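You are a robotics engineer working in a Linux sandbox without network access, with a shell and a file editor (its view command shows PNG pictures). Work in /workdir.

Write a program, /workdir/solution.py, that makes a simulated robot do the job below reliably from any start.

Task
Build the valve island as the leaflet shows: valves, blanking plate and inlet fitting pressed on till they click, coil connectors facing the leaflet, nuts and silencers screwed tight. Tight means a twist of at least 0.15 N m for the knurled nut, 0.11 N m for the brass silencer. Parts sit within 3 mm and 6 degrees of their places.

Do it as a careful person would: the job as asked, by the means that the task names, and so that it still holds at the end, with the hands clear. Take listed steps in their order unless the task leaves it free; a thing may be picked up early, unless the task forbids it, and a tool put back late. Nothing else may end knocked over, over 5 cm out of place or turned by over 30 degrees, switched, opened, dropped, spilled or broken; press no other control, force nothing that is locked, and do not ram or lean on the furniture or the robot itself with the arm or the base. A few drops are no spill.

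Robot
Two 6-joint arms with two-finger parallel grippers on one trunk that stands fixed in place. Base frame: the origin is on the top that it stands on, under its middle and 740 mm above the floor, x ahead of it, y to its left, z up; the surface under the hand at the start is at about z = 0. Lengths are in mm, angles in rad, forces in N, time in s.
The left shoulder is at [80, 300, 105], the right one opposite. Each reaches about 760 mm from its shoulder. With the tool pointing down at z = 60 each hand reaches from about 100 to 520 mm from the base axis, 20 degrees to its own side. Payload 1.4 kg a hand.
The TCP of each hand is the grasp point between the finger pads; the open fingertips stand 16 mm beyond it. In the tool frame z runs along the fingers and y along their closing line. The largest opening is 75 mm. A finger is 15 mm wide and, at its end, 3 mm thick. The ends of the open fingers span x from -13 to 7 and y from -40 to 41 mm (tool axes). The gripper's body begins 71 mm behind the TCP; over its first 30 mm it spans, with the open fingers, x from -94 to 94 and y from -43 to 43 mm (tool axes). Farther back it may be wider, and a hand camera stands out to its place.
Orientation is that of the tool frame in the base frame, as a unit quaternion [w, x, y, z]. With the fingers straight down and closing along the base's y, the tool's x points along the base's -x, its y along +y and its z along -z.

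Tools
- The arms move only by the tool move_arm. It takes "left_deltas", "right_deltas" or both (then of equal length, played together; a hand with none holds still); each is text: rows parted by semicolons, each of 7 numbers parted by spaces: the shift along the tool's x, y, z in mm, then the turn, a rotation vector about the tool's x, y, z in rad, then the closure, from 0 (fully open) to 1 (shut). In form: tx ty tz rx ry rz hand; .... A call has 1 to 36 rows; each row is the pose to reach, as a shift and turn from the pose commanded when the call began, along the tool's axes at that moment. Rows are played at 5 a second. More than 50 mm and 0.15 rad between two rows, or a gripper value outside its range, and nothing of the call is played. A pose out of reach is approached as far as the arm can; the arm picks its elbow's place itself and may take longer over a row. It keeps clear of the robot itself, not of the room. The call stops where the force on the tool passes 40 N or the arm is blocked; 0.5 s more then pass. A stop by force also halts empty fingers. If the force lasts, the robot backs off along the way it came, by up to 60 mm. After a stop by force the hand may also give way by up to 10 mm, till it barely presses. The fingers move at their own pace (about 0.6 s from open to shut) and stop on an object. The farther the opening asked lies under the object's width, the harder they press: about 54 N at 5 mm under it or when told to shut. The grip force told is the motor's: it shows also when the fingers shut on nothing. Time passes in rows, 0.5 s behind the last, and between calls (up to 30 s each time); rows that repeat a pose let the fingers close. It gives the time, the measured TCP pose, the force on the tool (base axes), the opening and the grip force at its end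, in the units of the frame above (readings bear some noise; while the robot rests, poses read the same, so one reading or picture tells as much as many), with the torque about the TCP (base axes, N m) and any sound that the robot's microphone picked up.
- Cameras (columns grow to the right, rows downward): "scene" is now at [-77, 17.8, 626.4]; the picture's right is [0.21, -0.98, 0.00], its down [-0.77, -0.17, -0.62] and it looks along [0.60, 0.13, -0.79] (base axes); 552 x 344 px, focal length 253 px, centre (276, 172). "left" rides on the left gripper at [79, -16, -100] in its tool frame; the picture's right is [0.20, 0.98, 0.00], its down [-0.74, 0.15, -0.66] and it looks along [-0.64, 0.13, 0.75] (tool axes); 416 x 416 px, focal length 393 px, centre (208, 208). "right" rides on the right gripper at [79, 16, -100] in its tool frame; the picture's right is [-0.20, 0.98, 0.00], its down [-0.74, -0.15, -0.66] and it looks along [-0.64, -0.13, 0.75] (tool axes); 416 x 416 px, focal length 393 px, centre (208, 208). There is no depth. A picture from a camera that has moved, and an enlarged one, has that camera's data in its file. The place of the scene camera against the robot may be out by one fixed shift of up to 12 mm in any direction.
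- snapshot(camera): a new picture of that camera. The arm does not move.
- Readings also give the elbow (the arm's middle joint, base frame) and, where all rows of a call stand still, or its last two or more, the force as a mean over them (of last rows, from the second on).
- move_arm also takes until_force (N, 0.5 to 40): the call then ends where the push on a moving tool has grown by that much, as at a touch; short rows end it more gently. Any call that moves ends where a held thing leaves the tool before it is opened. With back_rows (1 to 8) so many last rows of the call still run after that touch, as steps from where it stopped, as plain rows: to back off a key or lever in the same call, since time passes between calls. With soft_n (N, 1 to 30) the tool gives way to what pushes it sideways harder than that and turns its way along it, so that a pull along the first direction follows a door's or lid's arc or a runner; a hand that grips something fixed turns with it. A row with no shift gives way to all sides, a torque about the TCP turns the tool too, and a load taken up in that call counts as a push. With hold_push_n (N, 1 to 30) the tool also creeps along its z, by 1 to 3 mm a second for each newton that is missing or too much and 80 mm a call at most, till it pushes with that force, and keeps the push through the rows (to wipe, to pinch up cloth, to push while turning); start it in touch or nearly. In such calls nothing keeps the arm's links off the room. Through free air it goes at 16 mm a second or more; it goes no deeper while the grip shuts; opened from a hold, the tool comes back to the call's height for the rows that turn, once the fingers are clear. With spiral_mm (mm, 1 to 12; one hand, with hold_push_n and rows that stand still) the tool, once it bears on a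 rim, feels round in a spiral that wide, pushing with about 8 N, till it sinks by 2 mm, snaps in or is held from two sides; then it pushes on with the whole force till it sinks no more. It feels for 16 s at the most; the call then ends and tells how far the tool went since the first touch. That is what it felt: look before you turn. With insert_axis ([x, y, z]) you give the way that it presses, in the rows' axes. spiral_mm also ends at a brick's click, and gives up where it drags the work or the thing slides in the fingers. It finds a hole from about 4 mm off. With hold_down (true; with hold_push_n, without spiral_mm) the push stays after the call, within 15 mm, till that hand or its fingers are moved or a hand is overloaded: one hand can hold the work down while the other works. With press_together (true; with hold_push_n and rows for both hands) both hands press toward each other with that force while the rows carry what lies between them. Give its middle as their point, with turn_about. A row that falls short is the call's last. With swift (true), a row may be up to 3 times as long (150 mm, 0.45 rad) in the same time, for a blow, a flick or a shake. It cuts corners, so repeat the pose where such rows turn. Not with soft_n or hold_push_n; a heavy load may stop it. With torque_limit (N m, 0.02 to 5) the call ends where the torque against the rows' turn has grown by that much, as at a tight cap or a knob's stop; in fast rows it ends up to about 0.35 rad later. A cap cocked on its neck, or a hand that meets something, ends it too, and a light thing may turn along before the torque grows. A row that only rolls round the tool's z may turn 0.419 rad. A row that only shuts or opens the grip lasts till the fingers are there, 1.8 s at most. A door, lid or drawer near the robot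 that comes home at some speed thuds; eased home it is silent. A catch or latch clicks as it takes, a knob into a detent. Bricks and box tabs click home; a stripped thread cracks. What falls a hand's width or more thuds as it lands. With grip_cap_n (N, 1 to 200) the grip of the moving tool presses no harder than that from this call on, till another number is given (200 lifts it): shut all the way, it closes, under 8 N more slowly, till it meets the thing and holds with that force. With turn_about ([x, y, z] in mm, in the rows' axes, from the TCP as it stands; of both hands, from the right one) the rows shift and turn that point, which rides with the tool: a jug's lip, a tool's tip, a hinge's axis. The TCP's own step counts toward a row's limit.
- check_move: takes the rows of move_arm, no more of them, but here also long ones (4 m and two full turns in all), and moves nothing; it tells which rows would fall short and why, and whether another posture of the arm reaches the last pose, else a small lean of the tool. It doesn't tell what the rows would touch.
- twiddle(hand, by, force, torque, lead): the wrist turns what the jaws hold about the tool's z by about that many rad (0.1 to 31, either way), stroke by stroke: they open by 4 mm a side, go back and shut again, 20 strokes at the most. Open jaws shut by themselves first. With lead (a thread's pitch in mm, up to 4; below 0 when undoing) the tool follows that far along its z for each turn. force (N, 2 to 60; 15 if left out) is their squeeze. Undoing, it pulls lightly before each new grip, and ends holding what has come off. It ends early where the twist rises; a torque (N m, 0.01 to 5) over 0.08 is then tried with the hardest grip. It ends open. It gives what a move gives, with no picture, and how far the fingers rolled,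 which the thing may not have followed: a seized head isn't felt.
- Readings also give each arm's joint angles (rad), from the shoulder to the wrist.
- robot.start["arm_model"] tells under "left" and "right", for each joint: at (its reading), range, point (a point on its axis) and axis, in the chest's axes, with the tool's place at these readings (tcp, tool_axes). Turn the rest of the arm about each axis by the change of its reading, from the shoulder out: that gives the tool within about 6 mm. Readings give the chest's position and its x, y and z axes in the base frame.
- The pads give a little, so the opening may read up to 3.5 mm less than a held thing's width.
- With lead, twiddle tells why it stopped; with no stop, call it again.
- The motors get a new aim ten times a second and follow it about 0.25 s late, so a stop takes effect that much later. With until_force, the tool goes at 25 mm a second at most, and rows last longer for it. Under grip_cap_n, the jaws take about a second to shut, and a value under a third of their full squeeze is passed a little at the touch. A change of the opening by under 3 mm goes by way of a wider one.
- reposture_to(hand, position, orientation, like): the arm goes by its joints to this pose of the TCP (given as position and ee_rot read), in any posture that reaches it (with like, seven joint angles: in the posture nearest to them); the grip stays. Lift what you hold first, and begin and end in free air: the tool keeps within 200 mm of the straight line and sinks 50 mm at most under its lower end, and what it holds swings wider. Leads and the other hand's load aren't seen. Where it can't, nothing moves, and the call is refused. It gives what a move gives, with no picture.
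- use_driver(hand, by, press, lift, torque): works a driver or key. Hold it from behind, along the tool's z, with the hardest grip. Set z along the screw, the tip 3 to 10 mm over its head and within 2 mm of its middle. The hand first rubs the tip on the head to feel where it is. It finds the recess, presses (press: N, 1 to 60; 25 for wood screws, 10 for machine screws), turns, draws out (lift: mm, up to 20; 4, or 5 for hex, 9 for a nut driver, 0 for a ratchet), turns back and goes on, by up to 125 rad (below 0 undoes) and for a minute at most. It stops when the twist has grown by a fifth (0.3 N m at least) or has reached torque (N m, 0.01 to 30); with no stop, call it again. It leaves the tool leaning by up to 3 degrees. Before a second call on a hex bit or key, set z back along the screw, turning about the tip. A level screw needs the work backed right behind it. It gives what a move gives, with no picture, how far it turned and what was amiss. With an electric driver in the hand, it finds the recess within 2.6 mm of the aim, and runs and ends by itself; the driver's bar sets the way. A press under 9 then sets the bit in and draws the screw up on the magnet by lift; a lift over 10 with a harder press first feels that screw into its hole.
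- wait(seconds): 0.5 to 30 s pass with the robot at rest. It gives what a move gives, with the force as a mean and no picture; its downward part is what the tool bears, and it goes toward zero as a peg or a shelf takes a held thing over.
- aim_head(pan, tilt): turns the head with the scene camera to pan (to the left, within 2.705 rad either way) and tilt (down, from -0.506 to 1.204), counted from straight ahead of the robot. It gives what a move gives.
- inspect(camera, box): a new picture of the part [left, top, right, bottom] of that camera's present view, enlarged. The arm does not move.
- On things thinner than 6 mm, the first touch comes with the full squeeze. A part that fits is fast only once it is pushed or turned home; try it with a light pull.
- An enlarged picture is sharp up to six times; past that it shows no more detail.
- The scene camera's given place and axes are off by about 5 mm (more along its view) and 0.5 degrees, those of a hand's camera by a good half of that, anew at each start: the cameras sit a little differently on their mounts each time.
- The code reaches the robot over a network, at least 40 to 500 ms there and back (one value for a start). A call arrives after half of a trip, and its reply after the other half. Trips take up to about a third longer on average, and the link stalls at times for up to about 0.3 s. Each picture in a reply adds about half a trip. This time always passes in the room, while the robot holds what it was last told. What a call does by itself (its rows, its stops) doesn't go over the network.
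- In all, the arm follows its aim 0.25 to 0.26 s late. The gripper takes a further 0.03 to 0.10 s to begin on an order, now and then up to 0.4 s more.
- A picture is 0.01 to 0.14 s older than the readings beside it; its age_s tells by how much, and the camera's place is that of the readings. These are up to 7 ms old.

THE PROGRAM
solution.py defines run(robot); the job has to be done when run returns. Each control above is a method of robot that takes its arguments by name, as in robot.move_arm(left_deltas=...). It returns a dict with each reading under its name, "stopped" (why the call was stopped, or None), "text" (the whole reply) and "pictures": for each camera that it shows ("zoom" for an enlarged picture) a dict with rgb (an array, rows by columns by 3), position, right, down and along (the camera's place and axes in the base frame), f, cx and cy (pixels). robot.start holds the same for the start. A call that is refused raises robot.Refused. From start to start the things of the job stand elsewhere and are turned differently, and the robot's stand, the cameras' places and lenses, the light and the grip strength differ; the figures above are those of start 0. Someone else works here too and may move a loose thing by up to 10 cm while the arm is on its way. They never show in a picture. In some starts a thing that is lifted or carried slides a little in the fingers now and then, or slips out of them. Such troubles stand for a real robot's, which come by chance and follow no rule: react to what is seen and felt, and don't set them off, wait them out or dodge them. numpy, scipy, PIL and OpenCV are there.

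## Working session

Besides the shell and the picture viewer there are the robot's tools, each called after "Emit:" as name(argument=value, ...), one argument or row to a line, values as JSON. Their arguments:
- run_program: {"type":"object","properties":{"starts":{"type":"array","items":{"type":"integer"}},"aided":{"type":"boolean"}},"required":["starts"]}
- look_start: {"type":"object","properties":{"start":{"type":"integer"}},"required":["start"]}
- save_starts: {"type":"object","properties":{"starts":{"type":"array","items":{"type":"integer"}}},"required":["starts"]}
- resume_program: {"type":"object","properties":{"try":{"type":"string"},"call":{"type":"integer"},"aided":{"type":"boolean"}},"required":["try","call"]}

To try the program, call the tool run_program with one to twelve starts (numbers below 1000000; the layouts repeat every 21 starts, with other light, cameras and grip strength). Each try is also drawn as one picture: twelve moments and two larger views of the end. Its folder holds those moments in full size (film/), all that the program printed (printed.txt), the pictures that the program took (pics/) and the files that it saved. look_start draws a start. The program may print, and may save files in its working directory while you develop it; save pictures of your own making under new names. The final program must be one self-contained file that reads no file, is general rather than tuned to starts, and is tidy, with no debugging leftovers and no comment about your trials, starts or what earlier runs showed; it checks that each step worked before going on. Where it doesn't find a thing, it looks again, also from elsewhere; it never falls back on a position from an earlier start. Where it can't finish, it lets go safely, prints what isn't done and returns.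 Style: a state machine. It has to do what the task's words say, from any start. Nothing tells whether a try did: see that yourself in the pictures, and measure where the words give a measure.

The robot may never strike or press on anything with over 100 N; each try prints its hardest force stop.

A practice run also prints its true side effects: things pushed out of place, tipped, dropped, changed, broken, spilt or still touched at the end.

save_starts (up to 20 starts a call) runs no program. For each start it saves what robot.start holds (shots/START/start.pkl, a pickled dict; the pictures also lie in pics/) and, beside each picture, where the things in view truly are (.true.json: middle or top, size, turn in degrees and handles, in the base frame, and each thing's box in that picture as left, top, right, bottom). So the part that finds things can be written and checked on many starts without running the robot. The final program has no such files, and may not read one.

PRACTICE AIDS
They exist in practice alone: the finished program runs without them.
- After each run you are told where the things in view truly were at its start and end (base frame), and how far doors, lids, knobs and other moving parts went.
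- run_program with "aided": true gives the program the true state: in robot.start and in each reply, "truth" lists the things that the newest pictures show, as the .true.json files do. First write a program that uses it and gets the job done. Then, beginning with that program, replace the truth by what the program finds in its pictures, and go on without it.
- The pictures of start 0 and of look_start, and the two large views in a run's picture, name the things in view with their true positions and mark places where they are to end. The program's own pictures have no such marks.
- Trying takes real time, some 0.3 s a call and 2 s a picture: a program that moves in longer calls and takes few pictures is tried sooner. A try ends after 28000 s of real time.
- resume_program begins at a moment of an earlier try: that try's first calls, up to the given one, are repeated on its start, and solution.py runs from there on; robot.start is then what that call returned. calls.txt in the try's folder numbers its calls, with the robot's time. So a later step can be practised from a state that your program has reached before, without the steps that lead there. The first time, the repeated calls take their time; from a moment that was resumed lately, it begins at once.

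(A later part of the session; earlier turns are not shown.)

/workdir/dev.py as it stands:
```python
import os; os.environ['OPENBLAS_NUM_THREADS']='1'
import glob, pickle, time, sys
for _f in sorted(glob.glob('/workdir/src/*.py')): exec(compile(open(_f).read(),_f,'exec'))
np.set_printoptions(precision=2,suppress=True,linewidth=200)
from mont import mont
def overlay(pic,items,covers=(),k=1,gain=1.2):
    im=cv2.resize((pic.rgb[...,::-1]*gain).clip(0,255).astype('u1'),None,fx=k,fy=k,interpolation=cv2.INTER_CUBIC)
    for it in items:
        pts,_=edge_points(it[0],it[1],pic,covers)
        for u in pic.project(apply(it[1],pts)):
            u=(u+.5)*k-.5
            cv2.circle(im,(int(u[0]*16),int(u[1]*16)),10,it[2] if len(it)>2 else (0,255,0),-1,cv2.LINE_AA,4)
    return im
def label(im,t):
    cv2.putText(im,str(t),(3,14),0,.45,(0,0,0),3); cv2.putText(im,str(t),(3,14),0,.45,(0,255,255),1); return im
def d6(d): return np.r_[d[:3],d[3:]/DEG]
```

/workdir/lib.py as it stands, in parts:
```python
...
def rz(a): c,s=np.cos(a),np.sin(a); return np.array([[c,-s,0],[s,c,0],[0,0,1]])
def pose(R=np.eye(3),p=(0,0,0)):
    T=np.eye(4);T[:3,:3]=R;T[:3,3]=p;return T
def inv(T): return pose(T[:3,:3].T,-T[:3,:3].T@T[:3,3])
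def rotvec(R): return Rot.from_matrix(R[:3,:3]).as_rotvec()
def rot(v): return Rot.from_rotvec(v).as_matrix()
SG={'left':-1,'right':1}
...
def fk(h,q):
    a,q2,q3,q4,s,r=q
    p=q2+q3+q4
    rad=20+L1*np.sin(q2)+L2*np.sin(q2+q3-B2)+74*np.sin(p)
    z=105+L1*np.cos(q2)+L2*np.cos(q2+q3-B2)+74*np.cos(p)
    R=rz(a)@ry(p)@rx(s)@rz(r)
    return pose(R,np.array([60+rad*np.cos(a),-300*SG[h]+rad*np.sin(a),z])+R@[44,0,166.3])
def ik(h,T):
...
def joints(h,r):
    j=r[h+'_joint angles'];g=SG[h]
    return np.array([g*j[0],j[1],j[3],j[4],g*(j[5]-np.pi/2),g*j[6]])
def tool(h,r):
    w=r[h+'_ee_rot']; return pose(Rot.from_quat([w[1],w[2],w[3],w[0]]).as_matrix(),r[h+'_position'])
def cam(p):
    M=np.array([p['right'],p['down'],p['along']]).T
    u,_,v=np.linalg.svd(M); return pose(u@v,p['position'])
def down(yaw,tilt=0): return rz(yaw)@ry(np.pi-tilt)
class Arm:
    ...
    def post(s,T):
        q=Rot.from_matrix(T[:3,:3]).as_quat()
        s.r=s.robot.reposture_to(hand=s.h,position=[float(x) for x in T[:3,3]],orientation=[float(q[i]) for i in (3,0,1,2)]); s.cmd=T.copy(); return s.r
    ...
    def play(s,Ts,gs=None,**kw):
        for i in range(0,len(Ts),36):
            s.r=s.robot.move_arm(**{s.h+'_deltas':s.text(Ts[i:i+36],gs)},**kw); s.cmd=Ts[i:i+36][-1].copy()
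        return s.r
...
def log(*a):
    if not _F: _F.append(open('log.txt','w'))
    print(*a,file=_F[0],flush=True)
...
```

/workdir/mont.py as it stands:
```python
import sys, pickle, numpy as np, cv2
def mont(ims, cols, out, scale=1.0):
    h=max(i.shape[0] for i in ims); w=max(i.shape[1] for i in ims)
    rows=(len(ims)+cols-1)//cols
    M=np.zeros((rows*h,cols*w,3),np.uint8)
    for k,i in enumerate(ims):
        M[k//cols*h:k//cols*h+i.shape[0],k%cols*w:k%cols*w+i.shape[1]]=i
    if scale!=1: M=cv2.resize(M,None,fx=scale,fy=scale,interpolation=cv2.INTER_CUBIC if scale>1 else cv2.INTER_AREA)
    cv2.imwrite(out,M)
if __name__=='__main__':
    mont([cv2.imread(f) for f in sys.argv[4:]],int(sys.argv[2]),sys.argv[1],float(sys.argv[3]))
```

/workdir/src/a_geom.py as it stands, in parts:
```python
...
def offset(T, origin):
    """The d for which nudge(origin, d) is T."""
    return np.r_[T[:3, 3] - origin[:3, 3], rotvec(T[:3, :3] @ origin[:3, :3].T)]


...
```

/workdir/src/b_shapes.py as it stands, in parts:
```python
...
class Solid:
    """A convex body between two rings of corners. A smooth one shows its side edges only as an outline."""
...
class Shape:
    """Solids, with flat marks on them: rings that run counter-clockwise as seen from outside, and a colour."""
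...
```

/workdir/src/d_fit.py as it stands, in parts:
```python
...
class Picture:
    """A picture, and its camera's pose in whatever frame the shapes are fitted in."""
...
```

```bash
cd /workdir; cat > t6.py <<'E'
from dev import *
import lib
from scipy.optimize import least_squares
np.set_printoptions(precision=2)
def grav(q):
    a,q2,q3,q4,s,r=q;p=q2+q3+q4
    return np.array([np.sin(q2),np.sin(q2+q3-.24),np.sin(p),np.sin(s)*np.cos(p)])
for d in sorted(glob.glob('runs/009*')):
    h,rec=pickle.load(open(d+'/rec.pkl','rb'))
    Q=np.array([lib.ik(h,lib.tool(h,r[2])) if lib.ik(h,lib.tool(h,r[2])) is not None else lib.joints(h,r[2]) for r in rec]); Qc=np.array([lib.ik(h,r[0]) for r in rec])
    D=np.sign(np.diff(Qc,axis=0,prepend=Qc[:1]))
    X=inv(lib.tool(h,rec[0][2]))@rec[0][3]
    good=[i for i,r in enumerate(rec) if r[5]>.75 and i>0]
    print(d,len(good))
    for name,on in (('off',[0,0,0,0]),('grav',[1,0,0,0]),('play',[0,1,0,0]),('g+p',[1,1,0,0]),('+scale',[1,1,1,0]),('+tilt',[1,1,0,1])):
        sig=np.r_[[.05]*6,[25]*3,[3]*3,[.005]*3,[.03*on[0]+1e-7]*7,[.01*on[1]+1e-7]*6,[.02*on[2]+1e-7]*6,[.03*on[3]+1e-7]*2]
        def res(y):
            x=y*sig;out=[]
            for i in good:
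                g=grav(Q[i]); dq=x[:6]+np.r_[0,x[15:18]@g[:3],x[18:20]@g[1:3],x[20]*g[2],x[21]*g[3],0]+x[22:28]*D[i]+x[28:34]*(Q[i]-Q.mean(0))
                out.append(offset(rec[i][4]@inv(X),pose(rot([*x[34:36],0]),x[6:9])@lib.fk(h,Q[i]+dq)@pose(rot(x[12:15]),x[9:12]))/[.5,.5,.5,.003,.003,.003])
            return np.r_[np.concatenate(out),y]
        s=least_squares(res,np.zeros(36),loss='cauchy',f_scale=3); x=s.x*sig
        e=s.fun[:-36].reshape(-1,6)*[.5,.5,.5,.17,.17,.17]
        print(' ',name,1.48*np.median(abs(e),0))
        if name=='g+p': print('     off',x[:6]/DEG,'sh',x[6:9],'cam',x[9:12],'g',x[15:22]/DEG,'play',x[22:28]/DEG)
    E=(Q-Qc)/DEG
    for j in range(6):
        m=abs(np.diff(Qc[:,j],prepend=Qc[0,j]))>.06
        A=np.c_[np.ones(len(Q)),D[:,j],[grav(q) for q in Q]][m]; c=np.linalg.lstsq(A,E[m,j],rcond=None)[0]
        A2=A[:,:2]; c2=np.linalg.lstsq(A2,E[m,j],rcond=None)[0]
        print('   fric j',j,c2,'sd %.2f'%np.std(A2@c2-E[m,j]),c,'sd %.2f'%np.std(A@c-E[m,j]))
E
python3 t6.py
```

```text
runs/009_start12 31
  off [0.7  1.49 0.55 0.17 0.29 0.19]
  grav [0.86 1.22 0.54 0.12 0.19 0.18]
  play [0.86 1.29 0.66 0.15 0.21 0.13]
  g+p [0.74 1.01 0.51 0.15 0.16 0.12]
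     off [-0.42 -0.62 -0.02 -6.97 -0.27  1.36] sh [-21.3    0.88  -1.11] cam [ 0.55 -0.69  2.15] g [-0.09  0.44  0.39  0.73 -1.17  1.14  0.45] play [-0.11 -0.   -0.01 -0.06 -0.05 -0.07]
  +scale [0.82 0.94 0.52 0.15 0.17 0.11]
  +tilt [0.59 0.76 0.25 0.16 0.18 0.08]
   fric j 0 [ 0.01 -0.21] sd 0.22 [-1.97 -0.23  0.55  1.86  0.37 -0.03] sd 0.20
   fric j 1 [ 0.09 -0.75] sd 0.27 [-11.46  -0.75   0.55  11.4    0.97  -0.03] sd 0.23
   fric j 2 [ 0.11 -0.88] sd 0.25 [ 2.28 -0.86  0.19 -2.19 -0.08  0.31] sd 0.24
   fric j 3 [ 0.07 -0.61] sd 0.19 [-1.18 -0.57 -0.41  1.32 -0.13 -0.14] sd 0.17
   fric j 4 [-0.02 -0.71] sd 0.16 [ 1.47 -0.64 -0.13 -1.44 -0.21  0.45] sd 0.12
   fric j 5 [-0.   -0.72] sd 0.19 [ 0.83 -0.73  0.29 -0.88  0.03 -0.01] sd 0.18
runs/009_start2 39
  off [0.67 1.06 0.94 0.28 0.23 0.21]
  grav [0.66 0.87 1.   0.25 0.26 0.23]
  play [0.79 0.74 0.97 0.23 0.25 0.13]
  g+p [0.64 0.71 0.84 0.23 0.3  0.12]
     off [ 0.1   0.29 -0.25 -3.53  1.07  0.21] sh [-20.96  -4.73  -4.38] cam [-0.83  0.11 -3.49] g [-0.51  0.38 -1.24 -0.38  1.59 -1.02 -0.25] play [-0.14 -0.01  0.01 -0.04 -0.09 -0.07]
  +scale [0.67 0.6  0.77 0.21 0.3  0.12]
  +tilt [0.37 0.53 0.47 0.21 0.24 0.1 ]
   fric j 0 [-0.03 -0.23] sd 0.14 [-5.79 -0.28 -0.48  5.91 -0.59 -0.23] sd 0.11
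   fric j 1 [-0.05 -0.69] sd 0.25 [-3.03 -0.71  0.07  3.01 -0.1  -0.02] sd 0.25
   fric j 2 [ 0.12 -0.79] sd 0.26 [-6.05 -0.76  0.19  6.22 -0.14 -0.09] sd 0.24
   fric j 3 [ 0.05 -0.65] sd 0.17 [-0.32 -0.63  0.03  0.35  0.25  0.08] sd 0.17
   fric j 4 [-0.01 -0.59] sd 0.18 [-3.06 -0.51 -0.21  3.12 -0.15  0.54] sd 0.15
   fric j 5 [-0.   -0.64] sd 0.16 [-4.53 -0.64 -0.37  4.67 -0.68  0.06] sd 0.15
runs/009_start23 40
  off [0.84 1.08 0.93 0.25 0.31 0.22]
  grav [0.75 0.89 1.09 0.27 0.25 0.23]
  play [0.66 0.61 0.99 0.26 0.25 0.09]
  g+p [0.6  0.69 0.83 0.25 0.26 0.1 ]
     off [-0.09  0.34  0.47 -3.81  1.02  0.31] sh [-23.36  -3.02  -2.63] cam [-0.8  -2.9   0.86] g [-0.4   0.31 -0.79 -0.78  1.1  -0.51 -0.09] play [-0.14 -0.03  0.   -0.04 -0.08 -0.07]
  +scale [0.68 0.59 0.85 0.28 0.29 0.12]
  +tilt [0.53 0.6  0.78 0.26 0.31 0.11]
   fric j 0 [-0.03 -0.31] sd 0.21 [-5.17 -0.37 -0.25  5.26 -0.64 -0.32] sd 0.20
   fric j 1 [-0.02 -0.71] sd 0.29 [-10.84  -0.7    0.14  10.86   0.28  -0.12] sd 0.28
   fric j 2 [ 0.13 -0.8 ] sd 0.39 [ 2.98 -0.71  0.71 -2.94  0.25  0.13] sd 0.36
   fric j 3 [ 0.11 -0.66] sd 0.24 [-2.92 -0.62 -0.9   3.23 -1.08  0.  ] sd 0.23
   fric j 4 [-0.01 -0.59] sd 0.17 [-3.64 -0.51 -0.05  3.7  -0.24  0.47] sd 0.14
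   fric j 5 [ 0.   -0.63] sd 0.25 [-6.62 -0.64  0.35  6.67 -0.04 -0.11] sd 0.22
runs/009_start33 25
  off [0.94 1.37 0.8  0.2  0.2  0.18]
  grav [1.2  1.3  0.84 0.16 0.14 0.22]
  play [0.88 1.22 0.84 0.2  0.18 0.1 ]
  g+p [0.83 0.93 0.9  0.16 0.17 0.12]
     off [-0.3   0.21  1.2  -7.89 -0.32  1.35] sh [-27.1   17.91   2.01] cam [-2.85 -0.69  1.11] g [-0.01 -0.42  0.21  0.44 -0.85  0.9   0.53] play [-0.12 -0.01 -0.01 -0.03 -0.03 -0.05]
  +scale [0.97 0.87 0.88 0.16 0.15 0.13]
  +tilt [0.71 0.84 0.39 0.13 0.09 0.07]
   fric j 0 [ 0.03 -0.2 ] sd 0.19 [-0.31 -0.22  0.6   0.21  0.31 -0.05] sd 0.17
   fric j 1 [ 0.03 -0.76] sd 0.26 [-12.21  -0.76   0.27  12.22   0.46   0.18] sd 0.22
   fric j 2 [ 0.15 -0.93] sd 0.24 [ 6.14 -0.91  0.19 -6.09  0.18 -0.06] sd 0.22
   fric j 3 [ 0.07 -0.64] sd 0.24 [-2.34 -0.64 -0.07  2.46 -0.15  0.06] sd 0.23
   fric j 4 [ 0.03 -0.72] sd 0.19 [ 5.21 -0.66  0.08 -5.23  0.12  0.48] sd 0.15
   fric j 5 [ 0.  -0.7] sd 0.17 [ 5.79 -0.7  -0.2  -5.76 -0.27 -0.13] sd 0.15
```

```bash
cd /workdir
cat > solution.py <<'E'
import sys; sys.path.insert(0,'/workdir')
from lib import *
def jac(h,q):
    T=fk(h,q); J=np.zeros((6,6))
    for j in range(6):
        U=fk(h,q+np.eye(6)[j]*1e-5); J[:,j]=np.r_[U[:3,3]-T[:3,3],rotvec(U[:3,:3]@T[:3,:3].T)]/1e-5
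    return J
def fused(h,r):
    q=joints(h,r);T=fk(h,q);U=tool(h,r);e=np.r_[U[:3,3]-T[:3,3],rotvec(U[:3,:3]@T[:3,:3].T)]
    w=np.r_[[1/.07]*3,[1/.0008]*3];J=jac(h,q)*w[:,None]
    return q+np.linalg.solve(J.T@J+np.eye(6)/.0005**2,J.T@(e*w))
def run(robot):
    pics=[]
    arms={h:Arm(robot,h) for h in SG}
    for h,A in arms.items():
        for g in (0,.65):
            A.g=g; A.play([A.cmd]*4)
            X=inv(tool(h,robot.start))@cam(robot.start['pictures'][h]); w=A.r[h+'_gripper_width']
            for y in ((-w/2,w/2) if g==0 else (0,)):
                c=inv(X)@[0,y,6,1]; u,v=208+393*c[:2]/c[2]; k=50 if g==0 else 70
                pics.append((h,w,X,robot.inspect(camera=h,box=[int(u-k),int(v-k),int(u+k),int(v+k)])['pictures']['zoom']))
    pickle.dump(pics,open('f.pkl','wb'))
    h='left' if robot.start['left_position'][0]>395 or robot.start['left_position'][1]>400 else 'right'
    A=arms[h]; T=A.T.copy(); T[2,3]=135; A.post(T)
    rng=np.random.default_rng(0); rec=[]
    q=fused(h,A.r); log('post',np.degrees(q-ik(h,A.cmd)))
    # staircase in all joints at once
    q0=q.copy(); pat=np.array([1,1,-1,1,1,1.])
    for v in [0,.3,.5,.7,.8,.9,1,1.1,1.2,1.3,1.4,1.5,1.6,1.8,2.0,2.5,3,2.2,1.8,1.5,1.4,1.3,1.2,1.1,1,.9,.8,.7,.6,0,-1]:
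        A.play([fk(h,q0+np.radians(v)*pat)]); log('%.1f %5.2f'%(A.r['time_s'],v),np.degrees(fused(h,A.r)-q0)*pat,np.array(A.r[h+'_ft_force']),(jac(h,q0).T@np.r_[np.array(A.r[h+'_ft_force'])/1000,A.r[h+'_moment']]).round(2))
E
```

```text
(no output)
```

Emit:
run_program(
  starts=[12,2,6],
)

```text
start 12: the program ran to its end; ended at 31 s after 42 calls; force stops 0; side effects: none; picture: runs/010_start12/film.png
truly, at the start (base frame, mm): solenoid coil middle [189.0, 86.0, 14.0], turned -86.0 degrees; solenoid coil middle [243.0, 239.0, 14.0], turned 96.0 degrees; solenoid coil middle [351.0, 70.0, 14.0], turned -71.0 degrees; solenoid coil middle [365.0, -156.0, 14.0], turned 155.0 degrees; blue valve middle [379.0, 493.0, 33.0], turned 15.0 degrees; knurled nut middle [120.0, -30.0, 8.0], turned -1.0 degrees; red valve middle [332.0, 321.0, 33.0], turned -131.0 degrees; knurled nut middle [479.0, 166.0, 8.0], turned -68.0 degrees; green valve middle [651.0, 332.0, 33.0], turned -19.0 degrees; knurled nut middle [155.0, -70.0, 8.0], turned 25.0 degrees; yellow valve middle [780.0, 536.0, 33.0], turned 60.0 degrees; knurled nut middle [252.0, 28.0, 8.0], turned -178.0 degrees; brass silencer middle [699.0, 397.0, 22.0], turned -70.0 degrees; brass silencer middle [303.0, -30.0, 22.0], turned -172.0 degrees; blue inlet fitting middle [472.0, 387.0, 20.0], turned 91.0 degrees; blanking plate middle [538.0, 460.0, 8.0], turned 92.0 degrees
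truly, at the end (base frame, mm): solenoid coil middle [189.0, 86.0, 14.0], turned -86.0 degrees; solenoid coil middle [243.0, 239.0, 14.0], turned 96.0 degrees; solenoid coil middle [351.0, 70.0, 14.0], turned -71.0 degrees; solenoid coil middle [365.0, -156.0, 14.0], turned 155.0 degrees; blue valve middle [379.0, 493.0, 33.0], turned 15.0 degrees; knurled nut middle [120.0, -30.0, 8.0], turned -1.0 degrees; red valve middle [332.0, 321.0, 33.0], turned -131.0 degrees; knurled nut middle [479.0, 166.0, 8.0], turned -68.0 degrees; green valve middle [651.0, 332.0, 33.0], turned -19.0 degrees; knurled nut middle [155.0, -70.0, 8.0], turned 25.0 degrees; yellow valve middle [780.0, 536.0, 33.0], turned 60.0 degrees; knurled nut middle [252.0, 28.0, 8.0], turned -178.0 degrees; brass silencer middle [699.0, 397.0, 22.0], turned -70.0 degrees; brass silencer middle [303.0, -30.0, 22.0], turned -172.0 degrees; blue inlet fitting middle [472.0, 387.0, 20.0], turned 91.0 degrees; blanking plate middle [538.0, 460.0, 8.0], turned 92.0 degrees

start 2: the program ran to its end; ended at 48 s after 42 calls; force stops 0; side effects: none; picture: runs/010_start2/film.png
truly, at the start (base frame, mm): solenoid coil middle [497.0, -218.0, 14.0], turned 74.0 degrees; solenoid coil middle [454.0, -338.0, 14.0], turned -53.0 degrees; solenoid coil middle [580.0, -369.0, 14.0], turned 90.0 degrees; solenoid coil middle [551.0, -157.0, 14.0], turned -170.0 degrees; blue valve middle [326.0, 214.0, 33.0], turned -71.0 degrees; red valve middle [199.0, -127.0, 33.0], turned 70.0 degrees; knurled nut middle [274.0, -280.0, 8.0], turned 128.0 degrees; green valve middle [249.0, 123.0, 33.0], turned 152.0 degrees; yellow valve middle [175.0, 8.0, 33.0], turned 123.0 degrees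; knurled nut middle [556.0, -502.0, 8.0], turned 42.0 degrees; brass silencer middle [208.0, -209.0, 22.0], turned -41.0 degrees; brass silencer middle [391.0, -81.0, 22.0], turned -156.0 degrees; blue inlet fitting middle [496.0, -71.0, 20.0], turned 44.0 degrees; blanking plate middle [179.0, 193.0, 8.0], turned 130.0 degrees; leaflet middle [601.0, 73.0, 133.0], turned -42.0 degrees
truly, at the end (base frame, mm): solenoid coil middle [497.0, -218.0, 14.0], turned 74.0 degrees; solenoid coil middle [454.0, -338.0, 14.0], turned -53.0 degrees; solenoid coil middle [580.0, -369.0, 14.0], turned 90.0 degrees; solenoid coil middle [551.0, -157.0, 14.0], turned -170.0 degrees; blue valve middle [326.0, 214.0, 33.0], turned -71.0 degrees; red valve middle [199.0, -127.0, 33.0], turned 70.0 degrees; knurled nut middle [274.0, -280.0, 8.0], turned 128.0 degrees; green valve middle [249.0, 123.0, 33.0], turned 152.0 degrees; yellow valve middle [175.0, 8.0, 33.0], turned 123.0 degrees; knurled nut middle [556.0, -502.0, 8.0], turned 42.0 degrees; brass silencer middle [208.0, -209.0, 22.0], turned -41.0 degrees; brass silencer middle [391.0, -81.0, 22.0], turned -156.0 degrees; blue inlet fitting middle [496.0, -71.0, 20.0], turned 44.0 degrees; blanking plate middle [179.0, 193.0, 8.0], turned 130.0 degrees; leaflet middle [601.0, 73.0, 133.0], turned -42.0 degrees

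start 6: the program ran to its end; ended at 42 s after 42 calls; force stops 0; side effects: none; picture: runs/010_start6/film.png
truly, at the start (base frame, mm): solenoid coil middle [69.0, -83.0, 14.0], turned 122.0 degrees; solenoid coil middle [142.0, 270.0, 14.0], turned 179.0 degrees; solenoid coil middle [378.0, 174.0, 14.0], turned -83.0 degrees; solenoid coil middle [111.0, 23.0, 14.0], turned -155.0 degrees; blue valve middle [312.0, 624.0, 33.0], turned 37.0 degrees; knurled nut middle [484.0, -42.0, 8.0], turned 42.0 degrees; red valve middle [53.0, 493.0, 33.0], turned -28.0 degrees; green valve middle [217.0, 684.0, 33.0], turned -125.0 degrees; knurled nut middle [415.0, -29.0, 8.0], turned 21.0 degrees; yellow valve middle [319.0, 756.0, 33.0], turned -56.0 degrees; knurled nut middle [199.0, 262.0, 8.0], turned -92.0 degrees; brass silencer middle [441.0, 285.0, 22.0], turned 176.0 degrees; blue inlet fitting middle [196.0, 183.0, 9.0], turned 140.0 degrees; blanking plate middle [416.0, 717.0, 8.0], turned 136.0 degrees; leaflet middle [589.0, 395.0, 133.0], turned -93.0 degrees
truly, at the end (base frame, mm): solenoid coil middle [69.0, -83.0, 14.0], turned 122.0 degrees; solenoid coil middle [142.0, 270.0, 14.0], turned 179.0 degrees; solenoid coil middle [378.0, 174.0, 14.0], turned -83.0 degrees; solenoid coil middle [111.0, 23.0, 14.0], turned -155.0 degrees; blue valve middle [312.0, 624.0, 33.0], turned 37.0 degrees; knurled nut middle [484.0, -42.0, 8.0], turned 42.0 degrees; red valve middle [53.0, 493.0, 33.0], turned -28.0 degrees; green valve middle [217.0, 684.0, 33.0], turned -125.0 degrees; knurled nut middle [415.0, -29.0, 8.0], turned 21.0 degrees; yellow valve middle [319.0, 756.0, 33.0], turned -56.0 degrees; knurled nut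 middle [199.0, 262.0, 8.0], turned -92.0 degrees; brass silencer middle [441.0, 285.0, 22.0], turned 176.0 degrees; blue inlet fitting middle [196.0, 183.0, 9.0], turned 140.0 degrees; blanking plate middle [416.0, 717.0, 8.0], turned 136.0 degrees; leaflet middle [589.0, 395.0, 133.0], turned -93.0 degrees
```

```bash
cd /workdir; cat runs/010_start2/log.txt; python3 mont.py tmp/a.png 6 0.7 runs/010_start{2,6}/pics/*zoom.png
```

```text
post [-0.045 -0.193  0.949 -0.872 -0.096 -0.112]
13.4  0.00 [ 0.002  0.008 -0.024  0.262 -0.013  0.036] [ 0.1 -0.1 -0.6] [-0.05  0.23  0.14 -0.01  0.04  0.02]
14.5  0.30 [ 0.06  -0.017 -0.02   0.282 -0.008  0.018] [0.3 0.4 1.1] [ 0.16 -0.33 -0.28 -0.01 -0.07 -0.01]
15.6  0.50 [ 0.138 -0.017 -0.019  0.281  0.079  0.039] [ 0.5 -1.1 -0.3] [-0.36  0.11 -0.04 -0.13  0.14 -0.06]
16.7  0.70 [0.322 0.045 0.068 0.35  0.091 0.031] [-2.4 -1.2 -0.5] [-0.35  0.07  0.59  0.53  0.21 -0.09]
17.9  0.80 [0.322 0.045 0.068 0.35  0.091 0.031] [-2.5  0.6 -1.1] [ 0.23  0.25  0.72  0.52 -0.11  0.01]
19.0  0.90 [0.36  0.073 0.113 0.389 0.114 0.036] [-2.6  0.  -1.3] [ 0.02  0.29  0.76  0.51 -0.01 -0.01]
20.2  1.00 [0.7   0.049 0.095 0.305 0.561 0.614] [-1.5 -0.8 -0.7] [-0.22  0.21  0.49  0.36  0.12 -0.08]
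21.4  1.10 [0.727 0.425 0.384 0.715 0.671 0.704] [-3.  -1.  -1.3] [-0.32  0.3   0.87  0.63  0.15 -0.05]
22.5  1.20 [0.858 0.47  0.465 0.835 0.682 0.706] [-2.8 -0.1 -0.8] [ 0.    0.15  0.72  0.6   0.01 -0.03]
23.6  1.30 [0.87  0.465 0.482 0.83  0.677 0.71 ] [-2.4 -0.7 -2.7] [-0.19  0.79  1.06  0.45  0.12 -0.06]
24.7  1.40 [0.869 0.47  0.491 0.821 0.677 0.71 ] [-2.9 -0.9 -1.9] [-0.27  0.5   0.97  0.58  0.17 -0.06]
25.9  1.50 [1.331 0.468 0.512 0.814 1.109 0.823] [-3.1 -0.4  0.1] [-0.06 -0.11  0.64  0.76  0.06 -0.08]
27.0  1.60 [1.335 0.776 0.794 1.134 1.139 1.014] [-1.4 -0.4 -2.4] [-0.14  0.71  0.77  0.21  0.04 -0.01]
28.2  1.80 [1.348 0.808 0.834 1.261 1.144 1.1  ] [-2.9 -0.1  0.7] [-0.01 -0.31  0.46  0.72 -0.01 -0.02]
29.3  2.00 [1.828 0.872 0.903 1.298 1.488 1.23 ] [-2.5 -0.3 -1.3] [-0.05  0.3   0.74  0.49  0.01 -0.06]
30.4  2.50 [2.107 1.267 1.318 1.831 1.93  1.822] [-2.  -0.5 -1.6] [-0.16  0.42  0.72  0.37  0.07 -0.02]
31.6  3.00 [2.69  2.046 2.198 2.407 2.366 2.174] [-3.9 -0.2 -2.1] [-0.01  0.53  1.22  0.81 -0.03 -0.05]
32.8  2.20 [2.445 1.974 2.061 2.227 2.385 2.238] [-0.5 -0.1  0.8] [-0.03 -0.24 -0.03  0.19  0.02 -0.  ]
34.2  1.80 [2.276 1.949 1.963 2.14  2.29  2.186] [0.4 0.4 0.2] [ 0.12 -0.07 -0.15 -0.11 -0.07  0.03]
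35.3  1.50 [1.807 1.931 1.989 2.134 1.95  2.109] [1.1 0.3 1. ] [ 0.07 -0.29 -0.44 -0.22 -0.06  0.04]
36.4  1.40 [1.79  1.923 1.969 2.115 1.792 2.021] [ 0.4 -0.5  0. ] [-0.2   0.03 -0.06 -0.07  0.12  0.01]
37.5  1.30 [1.789 1.931 1.99  2.131 1.793 1.906] [1.  0.3 0.9] [ 0.09 -0.25 -0.38 -0.19 -0.    0.02]
38.7  1.20 [1.647 1.883 1.855 2.032 1.776 1.821] [ 1.9  0.7 -0.1] [ 0.2   0.14 -0.32 -0.4  -0.09  0.06]
39.8  1.10 [1.608 1.885 1.848 1.715 1.796 1.805] [ 2.9 -0.2  0.9] [-0.11 -0.19 -0.77 -0.63  0.05  0.02]
40.9  1.00 [1.597 1.871 1.822 1.627 1.77  1.799] [ 2.4 -0.9 -0.2] [-0.37  0.12 -0.47 -0.59  0.17  0.01]
42.1  0.90 [1.278 1.902 1.883 1.723 1.382 1.732] [1.4 0.9 0.6] [ 0.29 -0.16 -0.43 -0.32 -0.12  0.05]
43.2  0.80 [1.213 1.837 1.632 1.443 1.269 1.402] [3.  0.4 0.6] [ 0.09 -0.07 -0.72 -0.65 -0.04  0.05]
44.4  0.70 [1.201 1.816 1.604 1.406 1.275 1.398] [2.4 1.1 2. ] [ 0.31 -0.54 -0.88 -0.45 -0.17  0.1 ]
45.5  0.60 [1.116 1.815 1.603 1.407 1.269 1.22 ] [ 1.5 -0.4  1.4] [-0.14 -0.38 -0.58 -0.27  0.07 -0.02]
46.8  0.00 [0.52  1.571 0.902 0.691 0.69  0.829] [3.7 1.5 1.3] [ 0.46 -0.29 -1.03 -0.81 -0.24  0.1 ]
47.9 -1.00 [-0.788  0.106 -0.448 -0.377 -0.453 -0.111] [2.8 0.  1.5] [-0.03 -0.37 -0.87 -0.57 -0.01  0.02]
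```

View /workdir/tmp/a.png

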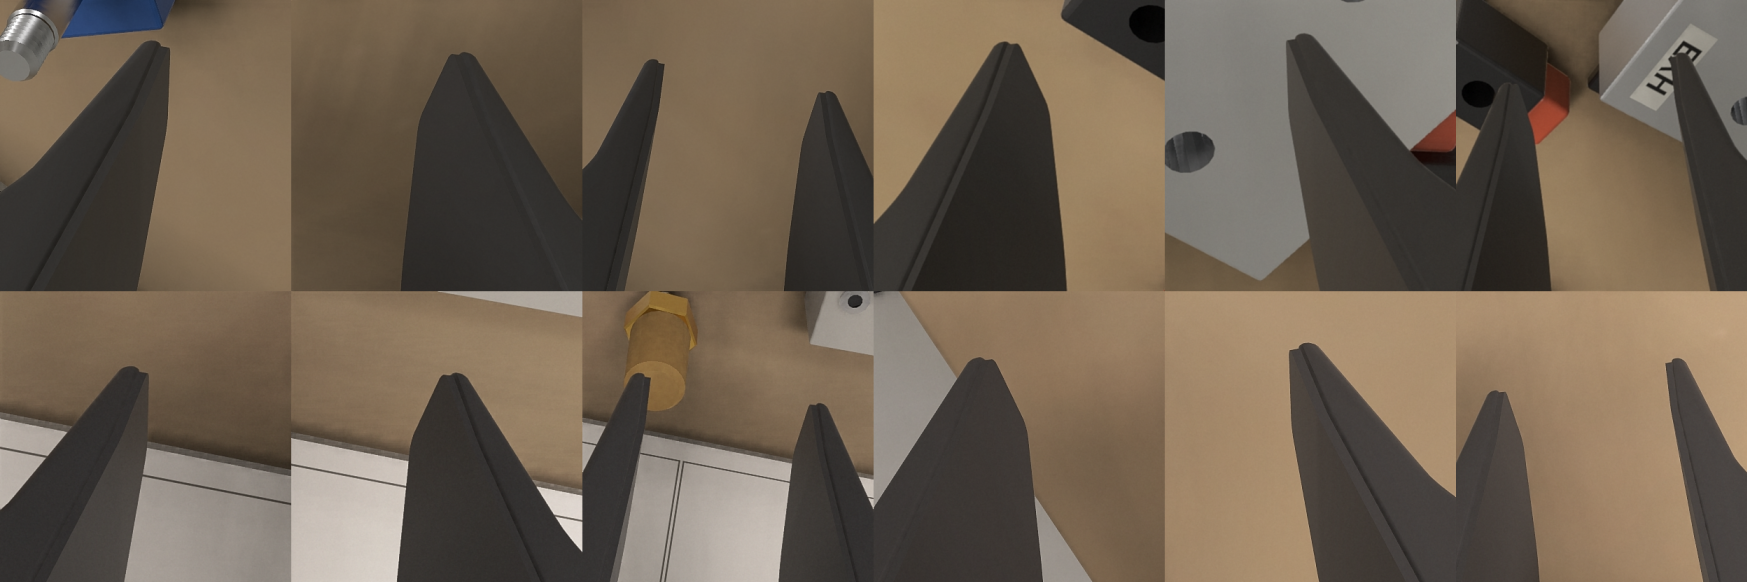

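```bash
cd /workdir
python3 - <<'E'
s=open('solution.py').read()
open('lib.py','a').write(s[s.index('def jac'):s.index('def run')])
E
cat > solution.py <<'E'
import sys; sys.path.insert(0,'/workdir')
from lib import *
def run(robot):
    h='left';A=Arm(robot,h); A.post(pose(down(1.2),(187,628,100)))
    rng=np.random.default_rng(0); q0=fused(h,A.r); D=np.pi/180
    for name,mask,prof in (('all 3 fast',[1,1,-1,1,1,1],[-3,-3,0,0]),('all 3 ramp',[1,1,-1,1,1,1],[-3,-3,-2,-1,0,0]),('all 4 slow',[1,1,-1,1,1,1],[-4,-4,-3,-2,-1.5,-1,-.5,0,0]),
        ('all 2.2',[1,1,-1,1,1,1],[-2.5,-2.5,0]),('wrist fast',[0,0,0,1,1,0],[-3,-3,0,0]),('wrist ramp',[0,0,0,1,1,0],[-3,-3,-2,-1,0,0]),
        ('dither',[.5,1,-1,.8,.8,.8],[-2.4,2.1,-1.8,1.6,-1.4,1.2,-1,.8,-.6,0]),('dither2',[.5,1,-1,.8,.8,.8],[-2,-2,1.6,1.6,-1.3,-1.3,1.1,1.1,-.9,-.9,0])):
        E=[];m=np.array(mask);t0=A.r['time_s']
        for k in range(9):
            q=np.where(m!=0,q0+rng.uniform(-.3,.3,6)*D,fused(h,A.r))
            A.play([fk(h,q+m*v*D) for v in prof]); E.append(fused(h,A.r)-q)
        E=np.array(E)[1:]
        log(name,'%.1fs'%((A.r['time_s']-t0)/9),'mean',E.mean(0)/D,'sd',E.std(0)/D,'mm',(E@jac(h,q0)[:3].T@rz(1.2)).std(0))
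    for k in range(3):
        m=np.array([1,1,-1,1,1,1]); A.play([fk(h,q0+m*v*D) for v in [-3,-3,-2,-1,0,0]]); q=fused(h,A.r)
        A.play([fk(h,q)]); a=fused(h,A.r); A.r=robot.wait(seconds=4); log('centre',(a-q)/D,(fused(h,A.r)-a)/D)
E
```

```text
(no output)
```

Emit:
run_program(
  starts=[12],
)

```text
start 12: the program ran to its end; ended at 159 s after 82 calls; force stops 0; side effects: none; picture: runs/011_start12/film.png
truly, at the start (base frame, mm): solenoid coil middle [189.0, 86.0, 14.0], turned -86.0 degrees; solenoid coil middle [243.0, 239.0, 14.0], turned 96.0 degrees; solenoid coil middle [351.0, 70.0, 14.0], turned -71.0 degrees; solenoid coil middle [365.0, -156.0, 14.0], turned 155.0 degrees; blue valve middle [379.0, 493.0, 33.0], turned 15.0 degrees; knurled nut middle [120.0, -30.0, 8.0], turned -1.0 degrees; red valve middle [332.0, 321.0, 33.0], turned -131.0 degrees; knurled nut middle [479.0, 166.0, 8.0], turned -68.0 degrees; green valve middle [651.0, 332.0, 33.0], turned -19.0 degrees; knurled nut middle [155.0, -70.0, 8.0], turned 25.0 degrees; yellow valve middle [780.0, 536.0, 33.0], turned 60.0 degrees; knurled nut middle [252.0, 28.0, 8.0], turned -178.0 degrees; brass silencer middle [699.0, 397.0, 22.0], turned -70.0 degrees; brass silencer middle [303.0, -30.0, 22.0], turned -172.0 degrees; blue inlet fitting middle [472.0, 387.0, 20.0], turned 91.0 degrees; blanking plate middle [538.0, 460.0, 8.0], turned 92.0 degrees
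truly, at the end (base frame, mm): solenoid coil middle [189.0, 86.0, 14.0], turned -86.0 degrees; solenoid coil middle [243.0, 239.0, 14.0], turned 96.0 degrees; solenoid coil middle [351.0, 70.0, 14.0], turned -71.0 degrees; solenoid coil middle [365.0, -156.0, 14.0], turned 155.0 degrees; blue valve middle [379.0, 493.0, 33.0], turned 15.0 degrees; knurled nut middle [120.0, -30.0, 8.0], turned -1.0 degrees; red valve middle [332.0, 321.0, 33.0], turned -131.0 degrees; knurled nut middle [479.0, 166.0, 8.0], turned -68.0 degrees; green valve middle [651.0, 332.0, 33.0], turned -19.0 degrees; knurled nut middle [155.0, -70.0, 8.0], turned 25.0 degrees; yellow valve middle [780.0, 536.0, 33.0], turned 60.0 degrees; knurled nut middle [252.0, 28.0, 8.0], turned -178.0 degrees; brass silencer middle [699.0, 397.0, 22.0], turned -70.0 degrees; brass silencer middle [303.0, -30.0, 22.0], turned -172.0 degrees; blue inlet fitting middle [472.0, 387.0, 20.0], turned 91.0 degrees; blanking plate middle [538.0, 460.0, 8.0], turned 92.0 degrees
```

```bash
cd /workdir; cat runs/011_start12/log.txt; cat > t7.py <<'E'
from calib import *
# fingertip outline: one polyline per finger side, calibrated over cameras
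def fingers(w,z0=16,a0=-4.5,a1=7,t0=2.6,z1=-14,b0=-31,b1=7,t1=7.5,i0=0,i1=0,c0=-4,c1=-25,d0=7,d1=7):
    S=[]
    for s in (-1,1):
        lo=[[a0,i0,z0],[a1,i0,z0],[d0,t0,z0],[c0,t0,z0]]; hi=[[b0,i1,z1],[b1,i1,z1],[d1,t1,z1],[c1,t1,z1]]
        S.append(Solid(*((np.array(r)+[0,w/2,0])*[1,s,1] for r in (lo,hi))))
    return Shape(S)
if __name__=='__main__':
  ims=[]
  for d in sorted(glob.glob('runs/010*'))[1:]:
    for h,w,X,pd in pickle.load(open(d+'/f.pkl','rb')):
        p=Picture(pd,X); S=fingers(w)
        ims.append(label(overlay(p,[(S,np.eye(4))],gain=1.6),w))
  mont(ims[:6]+ims[9:],3,'tmp/a.png')
E
python3 t7.py
```

```text
all 3 fast 1.4s mean [-0.195 -1.2    1.179 -0.762 -0.677 -0.734] sd [0.167 0.196 0.284 0.207 0.101 0.148] mm [0.458 0.936 0.435]
all 3 ramp 1.8s mean [-0.397 -1.113  1.18  -0.682 -0.728 -0.762] sd [0.072 0.111 0.21  0.135 0.055 0.148] mm [0.488 0.512 0.461]
all 4 slow 2.4s mean [-0.387 -0.975  0.982 -0.566 -0.739 -0.633] sd [0.057 0.109 0.135 0.149 0.074 0.064] mm [0.341 0.328 0.282]
all 2.2 1.2s mean [-0.277 -1.032  1.398 -1.086 -0.766 -0.878] sd [0.091 0.173 0.262 0.124 0.135 0.118] mm [0.665 0.42  1.61 ]
wrist fast 1.4s mean [ 0.01  -0.007  0.014 -0.476 -0.714  0.004] sd [0.066 0.034 0.055 0.189 0.106 0.018] mm [0.701 0.317 0.189]
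wrist ramp 1.8s mean [-0.006 -0.003  0.006 -0.626 -0.813 -0.002] sd [0.026 0.027 0.037 0.154 0.086 0.01 ] mm [0.594 0.319 0.231]
dither 2.6s mean [ 0.02  -0.376  0.487 -0.104 -0.08  -0.127] sd [0.051 0.139 0.113 0.097 0.098 0.063] mm [0.222 0.361 0.856]
dither2 2.8s mean [ 0.094  0.063  0.216 -0.024  0.057  0.119] sd [0.061 0.202 0.216 0.167 0.086 0.061] mm [0.564 0.426 1.021]
centre [-0.008  0.023 -0.08   0.115  0.004 -0.004] [-0.006 -0.001 -0.023 -0.012 -0.039 -0.002]
centre [-0.143  0.005 -0.013  0.099 -0.112 -0.052] [ 0.004 -0.006 -0.014 -0.003 -0.002  0.002]
centre [-0.04  -0.039  0.054 -0.006 -0.11  -0.053] [-0.023  0.036 -0.06   0.026 -0.072 -0.009]
```

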